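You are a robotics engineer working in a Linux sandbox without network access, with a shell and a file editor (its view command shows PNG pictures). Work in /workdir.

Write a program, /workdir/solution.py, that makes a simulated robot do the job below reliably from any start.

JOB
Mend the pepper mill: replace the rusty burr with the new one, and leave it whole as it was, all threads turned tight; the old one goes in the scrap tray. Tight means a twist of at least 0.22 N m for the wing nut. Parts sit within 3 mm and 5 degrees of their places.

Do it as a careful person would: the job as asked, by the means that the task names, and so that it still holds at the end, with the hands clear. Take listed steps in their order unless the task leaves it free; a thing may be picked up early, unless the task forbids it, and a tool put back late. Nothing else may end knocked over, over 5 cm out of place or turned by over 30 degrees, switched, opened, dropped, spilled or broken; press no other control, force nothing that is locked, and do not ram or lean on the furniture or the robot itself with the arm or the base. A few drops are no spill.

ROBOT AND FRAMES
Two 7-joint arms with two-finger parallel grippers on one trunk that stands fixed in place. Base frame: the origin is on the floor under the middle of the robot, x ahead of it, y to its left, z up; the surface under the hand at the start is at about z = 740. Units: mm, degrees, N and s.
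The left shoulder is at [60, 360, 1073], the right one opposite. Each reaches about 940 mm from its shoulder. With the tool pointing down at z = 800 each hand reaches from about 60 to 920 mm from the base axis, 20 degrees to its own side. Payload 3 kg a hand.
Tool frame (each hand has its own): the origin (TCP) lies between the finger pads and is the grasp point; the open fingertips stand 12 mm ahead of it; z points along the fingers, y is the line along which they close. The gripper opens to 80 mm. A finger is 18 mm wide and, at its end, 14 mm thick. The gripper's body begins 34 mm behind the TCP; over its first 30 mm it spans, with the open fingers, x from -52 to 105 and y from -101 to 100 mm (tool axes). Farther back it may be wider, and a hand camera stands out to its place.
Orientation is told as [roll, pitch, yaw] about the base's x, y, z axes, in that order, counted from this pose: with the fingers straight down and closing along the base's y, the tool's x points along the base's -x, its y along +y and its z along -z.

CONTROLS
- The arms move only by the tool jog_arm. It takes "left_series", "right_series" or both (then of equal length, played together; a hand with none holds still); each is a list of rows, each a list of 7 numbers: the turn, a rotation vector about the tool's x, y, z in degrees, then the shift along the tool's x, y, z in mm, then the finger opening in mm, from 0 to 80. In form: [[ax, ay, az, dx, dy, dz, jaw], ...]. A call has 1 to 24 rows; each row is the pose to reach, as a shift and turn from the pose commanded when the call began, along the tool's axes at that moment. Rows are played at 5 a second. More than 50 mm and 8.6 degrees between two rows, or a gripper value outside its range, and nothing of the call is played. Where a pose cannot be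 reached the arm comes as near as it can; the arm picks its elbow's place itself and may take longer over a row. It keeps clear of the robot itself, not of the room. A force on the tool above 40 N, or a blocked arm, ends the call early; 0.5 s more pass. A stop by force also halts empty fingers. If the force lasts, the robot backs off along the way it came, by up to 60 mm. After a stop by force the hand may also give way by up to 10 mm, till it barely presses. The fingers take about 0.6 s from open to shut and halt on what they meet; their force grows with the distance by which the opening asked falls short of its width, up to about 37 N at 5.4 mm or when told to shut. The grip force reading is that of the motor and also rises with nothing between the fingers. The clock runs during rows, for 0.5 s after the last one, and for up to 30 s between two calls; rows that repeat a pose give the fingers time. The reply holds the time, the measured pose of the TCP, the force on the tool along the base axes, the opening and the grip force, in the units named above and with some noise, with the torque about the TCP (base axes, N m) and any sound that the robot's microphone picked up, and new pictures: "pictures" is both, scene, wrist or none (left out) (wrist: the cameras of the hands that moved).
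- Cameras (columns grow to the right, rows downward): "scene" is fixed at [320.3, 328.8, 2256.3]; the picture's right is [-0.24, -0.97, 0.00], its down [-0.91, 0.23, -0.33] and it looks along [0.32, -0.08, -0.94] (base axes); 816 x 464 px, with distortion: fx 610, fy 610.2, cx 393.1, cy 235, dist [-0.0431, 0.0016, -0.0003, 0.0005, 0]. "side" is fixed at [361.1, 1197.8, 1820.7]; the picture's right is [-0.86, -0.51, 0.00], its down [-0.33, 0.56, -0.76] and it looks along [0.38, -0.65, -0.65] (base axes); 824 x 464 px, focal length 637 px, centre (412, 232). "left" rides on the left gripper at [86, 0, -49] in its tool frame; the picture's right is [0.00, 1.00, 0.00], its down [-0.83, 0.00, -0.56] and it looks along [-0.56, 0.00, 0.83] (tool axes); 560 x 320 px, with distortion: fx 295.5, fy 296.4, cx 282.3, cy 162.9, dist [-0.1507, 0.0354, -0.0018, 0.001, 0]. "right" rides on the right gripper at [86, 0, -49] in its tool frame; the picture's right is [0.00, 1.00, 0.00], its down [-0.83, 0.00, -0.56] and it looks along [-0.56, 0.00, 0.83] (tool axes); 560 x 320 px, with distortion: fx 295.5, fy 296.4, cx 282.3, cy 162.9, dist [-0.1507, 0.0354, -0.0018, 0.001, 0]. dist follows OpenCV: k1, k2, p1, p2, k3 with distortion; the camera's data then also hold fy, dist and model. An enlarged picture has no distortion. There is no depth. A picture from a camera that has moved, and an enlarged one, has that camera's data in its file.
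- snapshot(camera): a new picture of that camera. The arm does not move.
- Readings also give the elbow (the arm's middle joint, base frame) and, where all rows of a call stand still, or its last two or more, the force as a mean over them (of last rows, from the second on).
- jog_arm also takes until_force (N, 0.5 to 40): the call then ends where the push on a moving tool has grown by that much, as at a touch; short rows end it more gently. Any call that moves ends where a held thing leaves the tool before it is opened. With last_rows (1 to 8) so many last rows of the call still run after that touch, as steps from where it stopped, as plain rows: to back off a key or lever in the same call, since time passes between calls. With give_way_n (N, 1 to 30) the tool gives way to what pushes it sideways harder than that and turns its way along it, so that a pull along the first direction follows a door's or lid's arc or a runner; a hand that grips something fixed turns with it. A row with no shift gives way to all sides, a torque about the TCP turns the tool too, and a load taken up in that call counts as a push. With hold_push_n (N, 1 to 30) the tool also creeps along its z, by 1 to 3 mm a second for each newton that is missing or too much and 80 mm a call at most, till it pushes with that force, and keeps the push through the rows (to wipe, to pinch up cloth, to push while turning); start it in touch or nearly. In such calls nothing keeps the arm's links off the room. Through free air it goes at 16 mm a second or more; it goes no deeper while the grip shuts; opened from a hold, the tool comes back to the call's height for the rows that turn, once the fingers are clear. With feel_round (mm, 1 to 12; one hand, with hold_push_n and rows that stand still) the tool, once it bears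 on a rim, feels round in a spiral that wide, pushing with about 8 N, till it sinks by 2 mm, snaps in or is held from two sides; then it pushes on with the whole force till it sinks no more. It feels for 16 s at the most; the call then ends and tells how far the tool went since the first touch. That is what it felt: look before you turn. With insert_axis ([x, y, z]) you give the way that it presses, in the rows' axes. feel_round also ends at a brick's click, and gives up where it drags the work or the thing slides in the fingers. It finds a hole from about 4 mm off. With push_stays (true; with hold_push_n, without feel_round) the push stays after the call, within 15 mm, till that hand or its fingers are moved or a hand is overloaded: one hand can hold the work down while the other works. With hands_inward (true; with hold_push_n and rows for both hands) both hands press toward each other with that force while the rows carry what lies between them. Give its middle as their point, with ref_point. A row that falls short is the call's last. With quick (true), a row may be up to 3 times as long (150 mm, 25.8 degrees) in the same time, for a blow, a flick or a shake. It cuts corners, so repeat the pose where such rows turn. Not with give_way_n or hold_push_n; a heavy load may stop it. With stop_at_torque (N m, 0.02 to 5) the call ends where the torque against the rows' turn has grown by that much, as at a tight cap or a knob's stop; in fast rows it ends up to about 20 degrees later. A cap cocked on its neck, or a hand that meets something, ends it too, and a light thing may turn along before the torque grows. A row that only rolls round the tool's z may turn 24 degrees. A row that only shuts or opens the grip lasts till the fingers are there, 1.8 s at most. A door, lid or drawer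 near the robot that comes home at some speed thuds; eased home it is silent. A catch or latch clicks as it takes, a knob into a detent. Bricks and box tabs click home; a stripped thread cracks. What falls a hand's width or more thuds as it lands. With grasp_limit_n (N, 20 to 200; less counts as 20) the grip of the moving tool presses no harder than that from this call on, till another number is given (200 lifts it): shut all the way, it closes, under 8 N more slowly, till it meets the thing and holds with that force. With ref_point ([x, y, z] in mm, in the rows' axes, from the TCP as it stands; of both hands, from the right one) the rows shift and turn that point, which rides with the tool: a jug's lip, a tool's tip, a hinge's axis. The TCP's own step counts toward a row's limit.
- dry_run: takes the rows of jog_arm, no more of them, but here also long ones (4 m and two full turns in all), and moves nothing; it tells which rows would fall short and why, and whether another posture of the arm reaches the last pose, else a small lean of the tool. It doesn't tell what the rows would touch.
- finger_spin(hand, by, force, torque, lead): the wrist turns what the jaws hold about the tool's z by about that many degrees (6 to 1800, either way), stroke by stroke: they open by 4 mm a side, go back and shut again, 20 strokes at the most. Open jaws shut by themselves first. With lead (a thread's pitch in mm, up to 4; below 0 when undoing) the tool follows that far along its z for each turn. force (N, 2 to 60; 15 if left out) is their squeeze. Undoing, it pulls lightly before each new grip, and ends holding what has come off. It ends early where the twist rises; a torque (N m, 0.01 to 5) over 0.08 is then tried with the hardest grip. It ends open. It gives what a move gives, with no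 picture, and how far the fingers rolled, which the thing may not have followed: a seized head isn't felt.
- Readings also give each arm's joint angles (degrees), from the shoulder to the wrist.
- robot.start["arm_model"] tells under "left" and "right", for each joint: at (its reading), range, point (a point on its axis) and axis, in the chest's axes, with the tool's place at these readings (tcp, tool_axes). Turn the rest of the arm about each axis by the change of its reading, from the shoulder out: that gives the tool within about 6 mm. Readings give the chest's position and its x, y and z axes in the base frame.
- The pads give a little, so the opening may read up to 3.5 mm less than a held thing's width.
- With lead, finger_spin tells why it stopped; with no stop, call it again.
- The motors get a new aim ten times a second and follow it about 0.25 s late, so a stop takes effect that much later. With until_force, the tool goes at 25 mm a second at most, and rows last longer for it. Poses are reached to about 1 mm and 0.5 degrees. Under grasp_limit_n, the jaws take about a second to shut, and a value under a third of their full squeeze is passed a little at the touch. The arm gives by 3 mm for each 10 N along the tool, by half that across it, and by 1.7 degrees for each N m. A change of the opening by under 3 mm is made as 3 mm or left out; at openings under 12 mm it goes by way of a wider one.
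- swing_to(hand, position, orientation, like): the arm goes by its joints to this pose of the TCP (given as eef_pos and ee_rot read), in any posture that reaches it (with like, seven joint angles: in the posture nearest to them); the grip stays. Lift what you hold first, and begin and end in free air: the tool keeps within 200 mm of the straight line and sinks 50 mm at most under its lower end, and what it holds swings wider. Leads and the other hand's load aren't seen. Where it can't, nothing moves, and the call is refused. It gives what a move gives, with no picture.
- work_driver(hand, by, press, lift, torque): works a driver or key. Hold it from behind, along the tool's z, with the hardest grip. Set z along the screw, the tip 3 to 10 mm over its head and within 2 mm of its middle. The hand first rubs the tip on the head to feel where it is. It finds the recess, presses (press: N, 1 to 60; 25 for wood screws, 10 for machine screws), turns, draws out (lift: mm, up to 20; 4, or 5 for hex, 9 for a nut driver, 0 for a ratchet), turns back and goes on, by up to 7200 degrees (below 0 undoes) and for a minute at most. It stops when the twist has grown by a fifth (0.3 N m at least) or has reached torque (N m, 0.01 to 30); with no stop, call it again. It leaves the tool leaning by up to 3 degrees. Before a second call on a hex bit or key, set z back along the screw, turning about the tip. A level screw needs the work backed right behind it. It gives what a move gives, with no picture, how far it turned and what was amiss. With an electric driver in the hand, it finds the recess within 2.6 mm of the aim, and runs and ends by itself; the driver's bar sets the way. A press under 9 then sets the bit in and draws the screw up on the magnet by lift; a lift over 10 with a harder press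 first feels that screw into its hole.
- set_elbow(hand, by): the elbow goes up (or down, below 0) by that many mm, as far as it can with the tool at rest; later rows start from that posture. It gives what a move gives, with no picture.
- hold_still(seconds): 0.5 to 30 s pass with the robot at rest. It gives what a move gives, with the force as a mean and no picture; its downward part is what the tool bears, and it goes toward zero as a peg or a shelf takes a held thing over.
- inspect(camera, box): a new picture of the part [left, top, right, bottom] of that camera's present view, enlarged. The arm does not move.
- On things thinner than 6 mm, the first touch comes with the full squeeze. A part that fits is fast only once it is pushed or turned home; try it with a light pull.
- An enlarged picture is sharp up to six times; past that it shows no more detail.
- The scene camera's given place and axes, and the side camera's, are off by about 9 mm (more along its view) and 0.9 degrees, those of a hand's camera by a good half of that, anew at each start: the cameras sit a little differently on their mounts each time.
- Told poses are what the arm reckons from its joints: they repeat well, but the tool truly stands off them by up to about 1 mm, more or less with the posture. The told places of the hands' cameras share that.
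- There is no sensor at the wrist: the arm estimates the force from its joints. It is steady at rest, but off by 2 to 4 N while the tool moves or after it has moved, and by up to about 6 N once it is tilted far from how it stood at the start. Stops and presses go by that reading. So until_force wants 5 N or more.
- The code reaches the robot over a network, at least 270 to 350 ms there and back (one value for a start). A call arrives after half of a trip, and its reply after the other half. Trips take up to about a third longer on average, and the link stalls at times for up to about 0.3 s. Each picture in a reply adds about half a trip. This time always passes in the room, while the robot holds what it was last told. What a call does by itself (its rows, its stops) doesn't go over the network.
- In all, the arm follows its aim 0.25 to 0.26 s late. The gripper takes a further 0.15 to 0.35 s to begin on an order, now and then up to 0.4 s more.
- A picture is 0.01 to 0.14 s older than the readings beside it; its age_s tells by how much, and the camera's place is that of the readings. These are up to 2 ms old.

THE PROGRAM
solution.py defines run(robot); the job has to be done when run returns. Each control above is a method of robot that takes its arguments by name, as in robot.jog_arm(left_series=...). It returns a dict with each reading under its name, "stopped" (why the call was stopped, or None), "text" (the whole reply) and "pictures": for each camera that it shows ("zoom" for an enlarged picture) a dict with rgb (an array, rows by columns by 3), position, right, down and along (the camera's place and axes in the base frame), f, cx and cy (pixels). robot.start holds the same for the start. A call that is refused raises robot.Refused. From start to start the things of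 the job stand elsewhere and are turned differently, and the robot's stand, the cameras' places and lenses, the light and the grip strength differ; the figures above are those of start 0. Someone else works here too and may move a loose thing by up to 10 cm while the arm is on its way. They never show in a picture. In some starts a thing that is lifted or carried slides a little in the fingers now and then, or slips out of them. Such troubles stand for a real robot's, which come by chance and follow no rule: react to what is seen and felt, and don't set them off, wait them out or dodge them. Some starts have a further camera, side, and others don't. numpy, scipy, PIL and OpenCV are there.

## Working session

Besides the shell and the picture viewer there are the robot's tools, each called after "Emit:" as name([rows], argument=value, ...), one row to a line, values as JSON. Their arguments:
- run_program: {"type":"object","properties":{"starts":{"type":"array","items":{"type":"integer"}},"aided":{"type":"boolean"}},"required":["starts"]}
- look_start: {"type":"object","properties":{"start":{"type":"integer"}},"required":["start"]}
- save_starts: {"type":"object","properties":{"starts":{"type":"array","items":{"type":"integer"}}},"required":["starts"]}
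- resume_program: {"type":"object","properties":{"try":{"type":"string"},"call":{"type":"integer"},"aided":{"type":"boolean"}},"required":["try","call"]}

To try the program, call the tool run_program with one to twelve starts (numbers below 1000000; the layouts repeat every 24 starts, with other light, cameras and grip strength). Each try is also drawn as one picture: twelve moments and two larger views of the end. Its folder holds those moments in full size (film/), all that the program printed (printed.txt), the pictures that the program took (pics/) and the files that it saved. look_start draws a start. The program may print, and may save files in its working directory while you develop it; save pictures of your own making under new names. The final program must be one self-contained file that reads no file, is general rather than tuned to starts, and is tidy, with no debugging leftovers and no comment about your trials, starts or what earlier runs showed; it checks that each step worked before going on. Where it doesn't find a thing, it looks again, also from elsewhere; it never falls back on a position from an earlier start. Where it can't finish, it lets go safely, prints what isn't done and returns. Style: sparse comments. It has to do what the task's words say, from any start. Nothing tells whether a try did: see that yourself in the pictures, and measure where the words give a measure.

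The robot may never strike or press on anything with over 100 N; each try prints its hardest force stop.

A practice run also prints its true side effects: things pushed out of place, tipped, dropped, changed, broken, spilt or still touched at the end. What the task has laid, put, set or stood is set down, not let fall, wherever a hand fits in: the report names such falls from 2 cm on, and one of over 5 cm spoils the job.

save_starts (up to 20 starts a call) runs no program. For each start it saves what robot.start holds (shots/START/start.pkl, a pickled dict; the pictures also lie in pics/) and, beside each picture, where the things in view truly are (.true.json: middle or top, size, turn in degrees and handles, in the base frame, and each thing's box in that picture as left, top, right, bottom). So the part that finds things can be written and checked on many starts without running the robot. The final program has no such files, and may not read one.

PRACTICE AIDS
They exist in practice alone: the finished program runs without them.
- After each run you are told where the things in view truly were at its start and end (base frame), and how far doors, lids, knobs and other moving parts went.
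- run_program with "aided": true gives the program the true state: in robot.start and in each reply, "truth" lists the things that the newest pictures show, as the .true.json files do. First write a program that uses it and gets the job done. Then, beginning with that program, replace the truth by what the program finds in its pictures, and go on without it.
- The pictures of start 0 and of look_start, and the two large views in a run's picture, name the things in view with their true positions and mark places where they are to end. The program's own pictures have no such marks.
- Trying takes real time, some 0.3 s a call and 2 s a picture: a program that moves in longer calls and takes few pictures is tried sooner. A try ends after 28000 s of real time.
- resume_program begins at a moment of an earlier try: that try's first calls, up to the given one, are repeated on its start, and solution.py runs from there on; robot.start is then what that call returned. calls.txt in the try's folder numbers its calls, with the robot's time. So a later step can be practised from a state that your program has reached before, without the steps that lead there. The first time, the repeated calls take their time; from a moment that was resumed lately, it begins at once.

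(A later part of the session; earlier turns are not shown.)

```bash
cd /workdir; cat dev/lib.py; ls; ls runs shots dev
```

```text
import numpy as np, cv2
from scipy.spatial.transform import Rotation as Rot

DOWN = np.diag([-1.0, 1.0, -1.0])

def rot_of(rpy):
    return Rot.from_euler("xyz", rpy, degrees=True).as_matrix() @ DOWN

def rpy_of(R):
    return Rot.from_matrix(R @ DOWN.T).as_euler("xyz", degrees=True)

class Arm:
    def __init__(s, robot, hand):
        s.r, s.h = robot, hand
        s.last = robot.start
        s.sync()
        s.jaw = 80.0 if s.last[hand+'_finger_gap']>78 else 0.0
    def sync(s):
        s.p = np.array(s.last[s.h + "_eef_pos"], float)
        s.R = rot_of(s.last[s.h + "_ee_rot"])
    def get(s,k): return np.array(s.last[s.h+'_'+k],float)
    def rows(s, p, R, jaw, step=40, astep=8):
        d = s.R.T @ (np.asarray(p) - s.p)
        rv = Rot.from_matrix(s.R.T @ R).as_rotvec(degrees=True)
        n = int(max(1, np.ceil(np.linalg.norm(d) / step), np.ceil(np.linalg.norm(rv) / astep)))
        return [[*map(float,rv * k / n), *map(float,d * k / n), float(jaw)] for k in range(1, n + 1)]
    def go(s, p, rpy=None, jaw=None, step=40, astep=8, hold=0, **kw):
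        R = s.R if rpy is None else rot_of(rpy)
        if jaw is not None: s.jaw = jaw
        while True:
            rows = s.rows(p, R, s.jaw, step, astep)
            more = len(rows)+hold > 24
            rows = rows[:20] if more else rows+[rows[-1]]*hold
            k2=dict(kw)
            if more: k2.pop('pictures',None)
            s.last = s.r.jog_arm(**{s.h + "_series": rows}, **k2)
            if s.last["stopped"]:
                print('STOP', s.last['stopped'])
                s.sync(); return s.last
            w = np.array(rows[-1])
            s.p = s.p + s.R @ w[3:6]
            s.R = s.R @ Rot.from_rotvec(w[:3], degrees=True).as_matrix()
            if not more: return s.last
    def dry(s, p, rpy):
        R=rot_of(rpy)
        d = s.R.T @ (np.asarray(p) - s.p)
        rv = Rot.from_matrix(s.R.T @ R).as_rotvec(degrees=True)
        return s.r.dry_run(**{s.h+'_series':[[*map(float,rv),*map(float,d),80.]]})
    def tell(s,tag=''):
        print(tag, 't',s.last['time_s'], s.get('eef_pos'), s.get('ee_rot'), 'F',s.get('contact_force'),'T',s.get('wrist_torque'),'gap',s.get('finger_gap'),s.get('grip_force'),'q',s.get('joint angles'), 'cmd',np.round(s.p,1))

def tr(o,names=None,near=None):
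    for t in o.get('truth',[]):
        if (names is None or t['name'] in names) and 'centre' in t:
            if near is not None and np.hypot(t['centre'][0]-near[0],t['centre'][1]-near[1])>50: continue
            print('      ',t['name'],t['centre'],t['yaw'],t['tilt'],t['foot_top_z'])
def brief(a,tag=''):
    print(tag,'t%.0f'%a.last['time_s'],'dp',np.round(a.get('eef_pos')-a.p,1),'z',a.get('eef_pos')[2],'yaw',a.get('ee_rot')[2],'F',a.get('contact_force'),'Tz',a.get('wrist_torque')[2],'gap',a.get('finger_gap'),'j7',a.get('joint angles')[6])
def play(a,rows,**kw):
    a.last=a.r.jog_arm(**{a.h+'_series':[[float(v) for v in r] for r in rows]},**kw)
    if a.last['stopped']:
        print('STOP',a.last['stopped']); a.sync()
    else:
        w=np.array(rows[-1],float); a.p=a.p+a.R@w[3:6]; a.R=a.R@Rot.from_rotvec(w[:3],degrees=True).as_matrix()
    a.jaw=rows[-1][6]
    return a.last
def settle(L,p,rpy=None,tol=0.3):
    p=np.array(p,float)
    for i in range(4):
        e=p-L.get('eef_pos')
        if np.abs(e).max()<tol: break
        L.go(L.p+e,hold=1)
    print('settle',i,np.round(p-L.get('eef_pos'),1))
def unscrew(L,xy,z=897.5):
    L.go([*xy,960],[0,0,-90],jaw=46,hold=1,pictures='wrist')
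    L.go([*xy,z],step=10,hold=1); settle(L,[*xy,z])
    for k in range(20):
        rows=[[0,0,0,0,0,0,0]]+[[0,0,-22.5*i,0,0,-0.625*i/8,0] for i in range(1,9)]
        o=play(L,rows); z0=L.get('eef_pos')[2]; brief(L,'undo%d'%k)
        o=play(L,[[0,0,0,0,0,-4,0]]*2); dz=L.get('eef_pos')[2]-z0; print('    pull',round(dz,1),L.get('contact_force'))
        if dz>2.8: break
        rows=[[0,0,0,0,0,4,0],[0,0,0,0,0,4,46]]+[[0,0,22.5*i,0,0,4,46] for i in range(1,9)]
        play(L,rows)
    L.go(L.p+[0,0,20],step=4); o=L.go([*xy,965],hold=1,pictures='wrist'); tr(o,['wing nut'],xy)
def park(L,xy,yaw,z,jaw=46):
    L.go([*xy,L.p[2]],[0,0,yaw]); L.go([*xy,z+10],hold=1); L.go([*xy,z-8],step=2,until_force=5); L.tell('park')
    L.go(L.p,jaw=jaw,hold=2); o=L.go(L.p+[0,0,50],hold=1,pictures='wrist'); tr(o,None,xy)
    L.go([*xy,965])
dev
pics
runs
shots
show.py
solution.py
start0
dev:
lib.py
mont.py

runs:
003_start0
005_start0
006_start0
007_start0
008_start0
009_start0
010_start0
011_start0
012_start0
013_start0
014_start0
015_start0
016_start0
017_start0
018_start0
019_start0

shots:
0
1
10
1003
101
11
12
123456
13
14
15
16
17
18
19
2
20
202
21
22
23
24
25
3
4
5
5004
6
7
77777
8
9
```

View /workdir/start0/pics/000_scene.png

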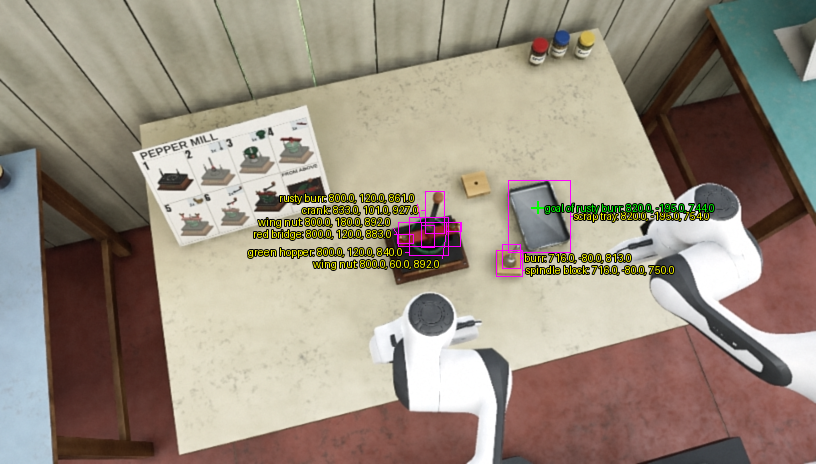

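```bash
cd /workdir; cat dev/mont.py; ls shots/1 shots/1/pics; ls runs/*/pics | head -150; python dev/mont.py /tmp/m1.png 3 0.75 $(for i in 0 1 2 3 4 5 6 7 8 9 10 11; do ls shots/$i/pics/*scene.png; done)
```

```text
import sys,glob,os
from PIL import Image,ImageDraw
# usage: mont.py out cols scale files...
out,cols,sc=sys.argv[1],int(sys.argv[2]),float(sys.argv[3])
fs=sys.argv[4:]
ims=[Image.open(f).convert('RGB') for f in fs]
w,h=int(560*sc),int(320*sc)
W=Image.new('RGB',(w*cols,h*((len(ims)+cols-1)//cols)))
for i,(f,im) in enumerate(zip(fs,ims)):
    k=min(w/im.width,h/im.height); im=im.resize((int(im.width*k),int(im.height*k)),Image.LANCZOS)
    d=ImageDraw.Draw(im); d.rectangle([0,0,110,12],fill='black'); d.text((2,0),os.path.basename(f)[:-4],fill='yellow')
    W.paste(im,((i%cols)*w,(i//cols)*h))
W.save(out)
shots/1:
pics
start.pkl

shots/1/pics:
000_left.json
000_left.png
000_left.true.json
000_right.json
000_right.png
000_right.true.json
000_scene.json
000_scene.png
000_scene.true.json
000_side.json
000_side.png
000_side.true.json
runs/003_start0/pics:
000_left.json
000_left.png
000_right.json
000_right.png
000_scene.json
000_scene.png
000_side.json
000_side.png
001_zoom.json
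001_zoom.png
002_zoom.json
002_zoom.png
003_zoom.json
003_zoom.png
020_left.json
020_left.png
021_zoom.json
021_zoom.png
022_left.json
022_left.png
024_left.json
024_left.png
025_zoom.json
025_zoom.png
027_left.json
027_left.png
030_right.json
030_right.png
031_zoom.json
031_zoom.png

runs/005_start0/pics:
000_left.json
000_left.png
000_right.json
000_right.png
000_scene.json
000_scene.png
000_side.json
000_side.png
001_left.json
001_left.png
002_left.json
002_left.png
003_zoom.json
003_zoom.png
005_left.json
005_left.png
006_left.json
006_left.png
007_zoom.json
007_zoom.png
009_left.json
009_left.png
010_zoom.json
010_zoom.png
013_left.json
013_left.png
014_left.json
014_left.png
016_left.json
016_left.png
017_left.json
017_left.png
020_left.json
020_left.png
021_left.json
021_left.png
023_zoom.json
023_zoom.png
024_left.json
024_left.png
025_left.json
025_left.png
027_zoom.json
027_zoom.png

runs/006_start0/pics:
026_left.json
026_left.png
029_scene.json
029_scene.png
031_scene.json
031_scene.png
033_scene.json
033_scene.png
035_scene.json
035_scene.png
038_zoom.json
038_zoom.png
041_zoom.json
041_zoom.png
044_zoom.json
044_zoom.png
047_zoom.json
047_zoom.png

runs/007_start0/pics:
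050_zoom.json
050_zoom.png
053_zoom.json
053_zoom.png
054_left.json
054_left.png
055_zoom.json
055_zoom.png
056_zoom.json
056_zoom.png

runs/008_start0/pics:
000_left.json
000_left.png
000_right.json
000_right.png
000_scene.json
000_scene.png
000_side.json
000_side.png
012_left.json
012_left.png
014_left.json
014_left.png
017_left.json
017_left.png
047_left.json
047_left.png
050_left.json
050_left.png
053_left.json
053_left.png
056_left.json
056_left.png
062_left.json
062_left.png
065_left.json
065_left.png
068_left.json
068_left.png
078_left.json
078_left.png
084_left.json
084_left.png
087_left.json
087_left.png
089_left.json
089_left.png
090_left.json
090_left.png
092_left.json
```

View /tmp/m1.png

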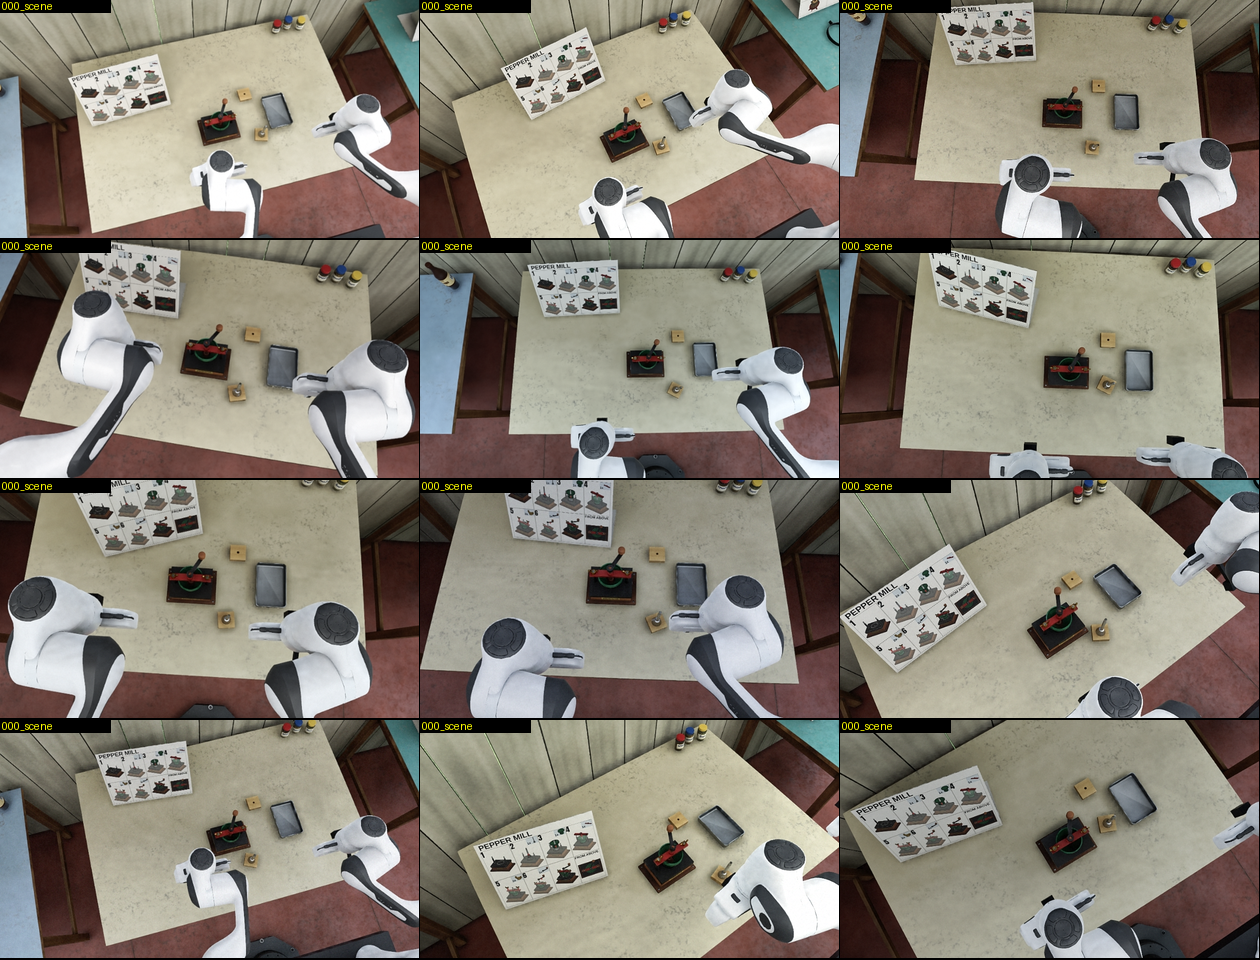

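```bash
cd /workdir; for r in 008 009 010 011 012 013 014 015 016; do echo $r $(ls runs/${r}_start0/pics/*.png | xargs -n1 basename | tr '\n' ' '); done; python dev/mont.py /tmp/m1.png 3 0.9 runs/003_start0/pics/02[0-7]*.png runs/005_start0/pics/00[1-9]*.png | head; cat runs/005_start0/pics/001_left.json; cat runs/005_start0/pics/003_zoom.json
```

```text
008 000_left.png 000_right.png 000_scene.png 000_side.png 012_left.png 014_left.png 017_left.png 047_left.png 050_left.png 053_left.png 056_left.png 062_left.png 065_left.png 068_left.png 078_left.png 084_left.png 087_left.png 089_left.png 090_left.png 092_left.png 098_left.png 100_left.png 101_zoom.png
009 083_left.png 136_left.png 141_left.png 144_left.png 147_left.png 148_left.png 149_left.png 155_left.png 157_left.png 158_zoom.png
010 164_left.png 165_zoom.png 166_zoom.png 167_left.png 168_zoom.png 170_left.png 172_left.png 173_left.png 174_left.png 175_left.png 177_right.png 179_zoom.png 181_zoom.png 183_zoom.png
011 165_left.png 170_left.png 172_zoom.png 173_left.png 174_left.png 175_left.png 176_zoom.png 177_left.png 178_left.png 180_left.png 183_left.png 185_left.png 188_left.png 189_left.png
012 189_left.png 190_left.png 193_left.png 194_left.png 195_left.png 198_left.png 199_right.png 200_right.png 201_right.png 201_scene.png 204_right.png 205_right.png 207_right.png 209_right.png 213_left.png 214_zoom.png 216_left.png 222_left.png 224_left.png 227_left.png 231_left.png 232_left.png
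013 190_left.png 193_right.png 194_right.png 201_right.png 201_scene.png 202_right.png 203_right.png 205_right.png 207_right.png 208_right.png 209_right.png 212_right.png 215_left.png 216_zoom.png 218_left.png 222_left.png 223_left.png 226_left.png 228_left.png 231_left.png 232_left.png 242_left.png 244_left.png 245_left.png 249_left.png 250_left.png 255_left.png 259_left.png 261_left.png 263_left.png 265_left.png 275_left.png 280_left.png
014 274_left.png 275_left.png 276_left.png 277_left.png 278_left.png 279_left.png 280_left.png 281_left.png 282_left.png
015 275_left.png 280_left.png 285_left.png 291_left.png 296_left.png
016 297_left.png 299_left.png 305_left.png 306_left.png 310_left.png 314_left.png 334_left.png 336_left.png
{"position": [704.3, 120.2, 1034.6], "right": [-0.0009, 1.0, -0.0007], "down": [0.8278, 0.0012, 0.561], "along": [0.561, -0.0002, -0.8278], "f": 295.5, "cx": 282.3, "cy": 162.9, "fy": 296.4, "dist": [-0.1507, 0.0354, -0.0018, 0.001, 0], "model": "radial", "age_s": 0.135}{"position": [725.1, 162.4, 1009.3], "right": [0.4983, 0.867, -0.0004], "down": [0.7183, -0.4126, 0.5602], "along": [0.4855, -0.2794, -0.8284], "f": 549.7, "cx": 285.5, "cy": 43.7, "age_s": 0.125}
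```

View /tmp/m1.png

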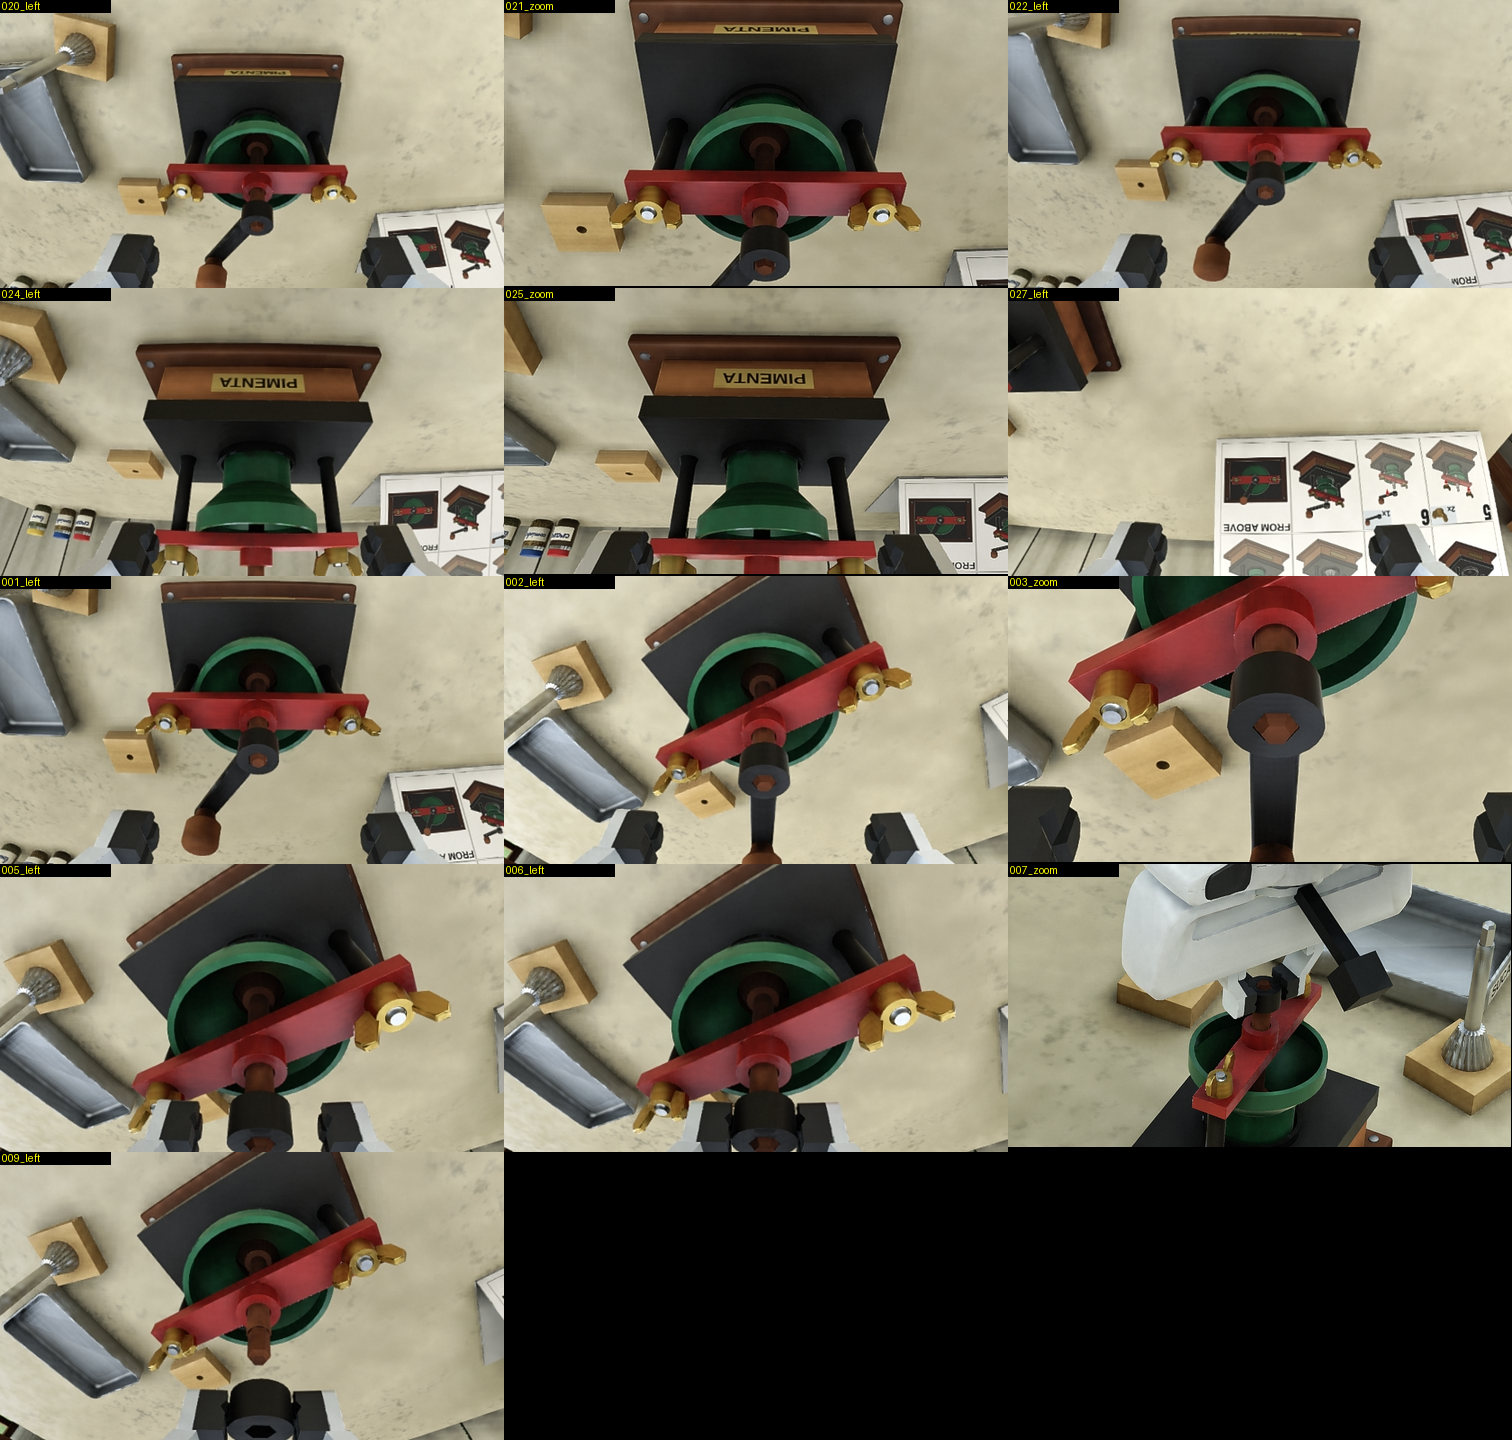

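```bash
cd /workdir; python dev/mont.py /tmp/m1.png 4 0.75 runs/008_start0/pics/0[1-9]*.png runs/009_start0/pics/1[3-5]*.png; python dev/mont.py /tmp/m2.png 4 0.75 runs/013_start0/pics/*.png
```

```text
(no output)
```

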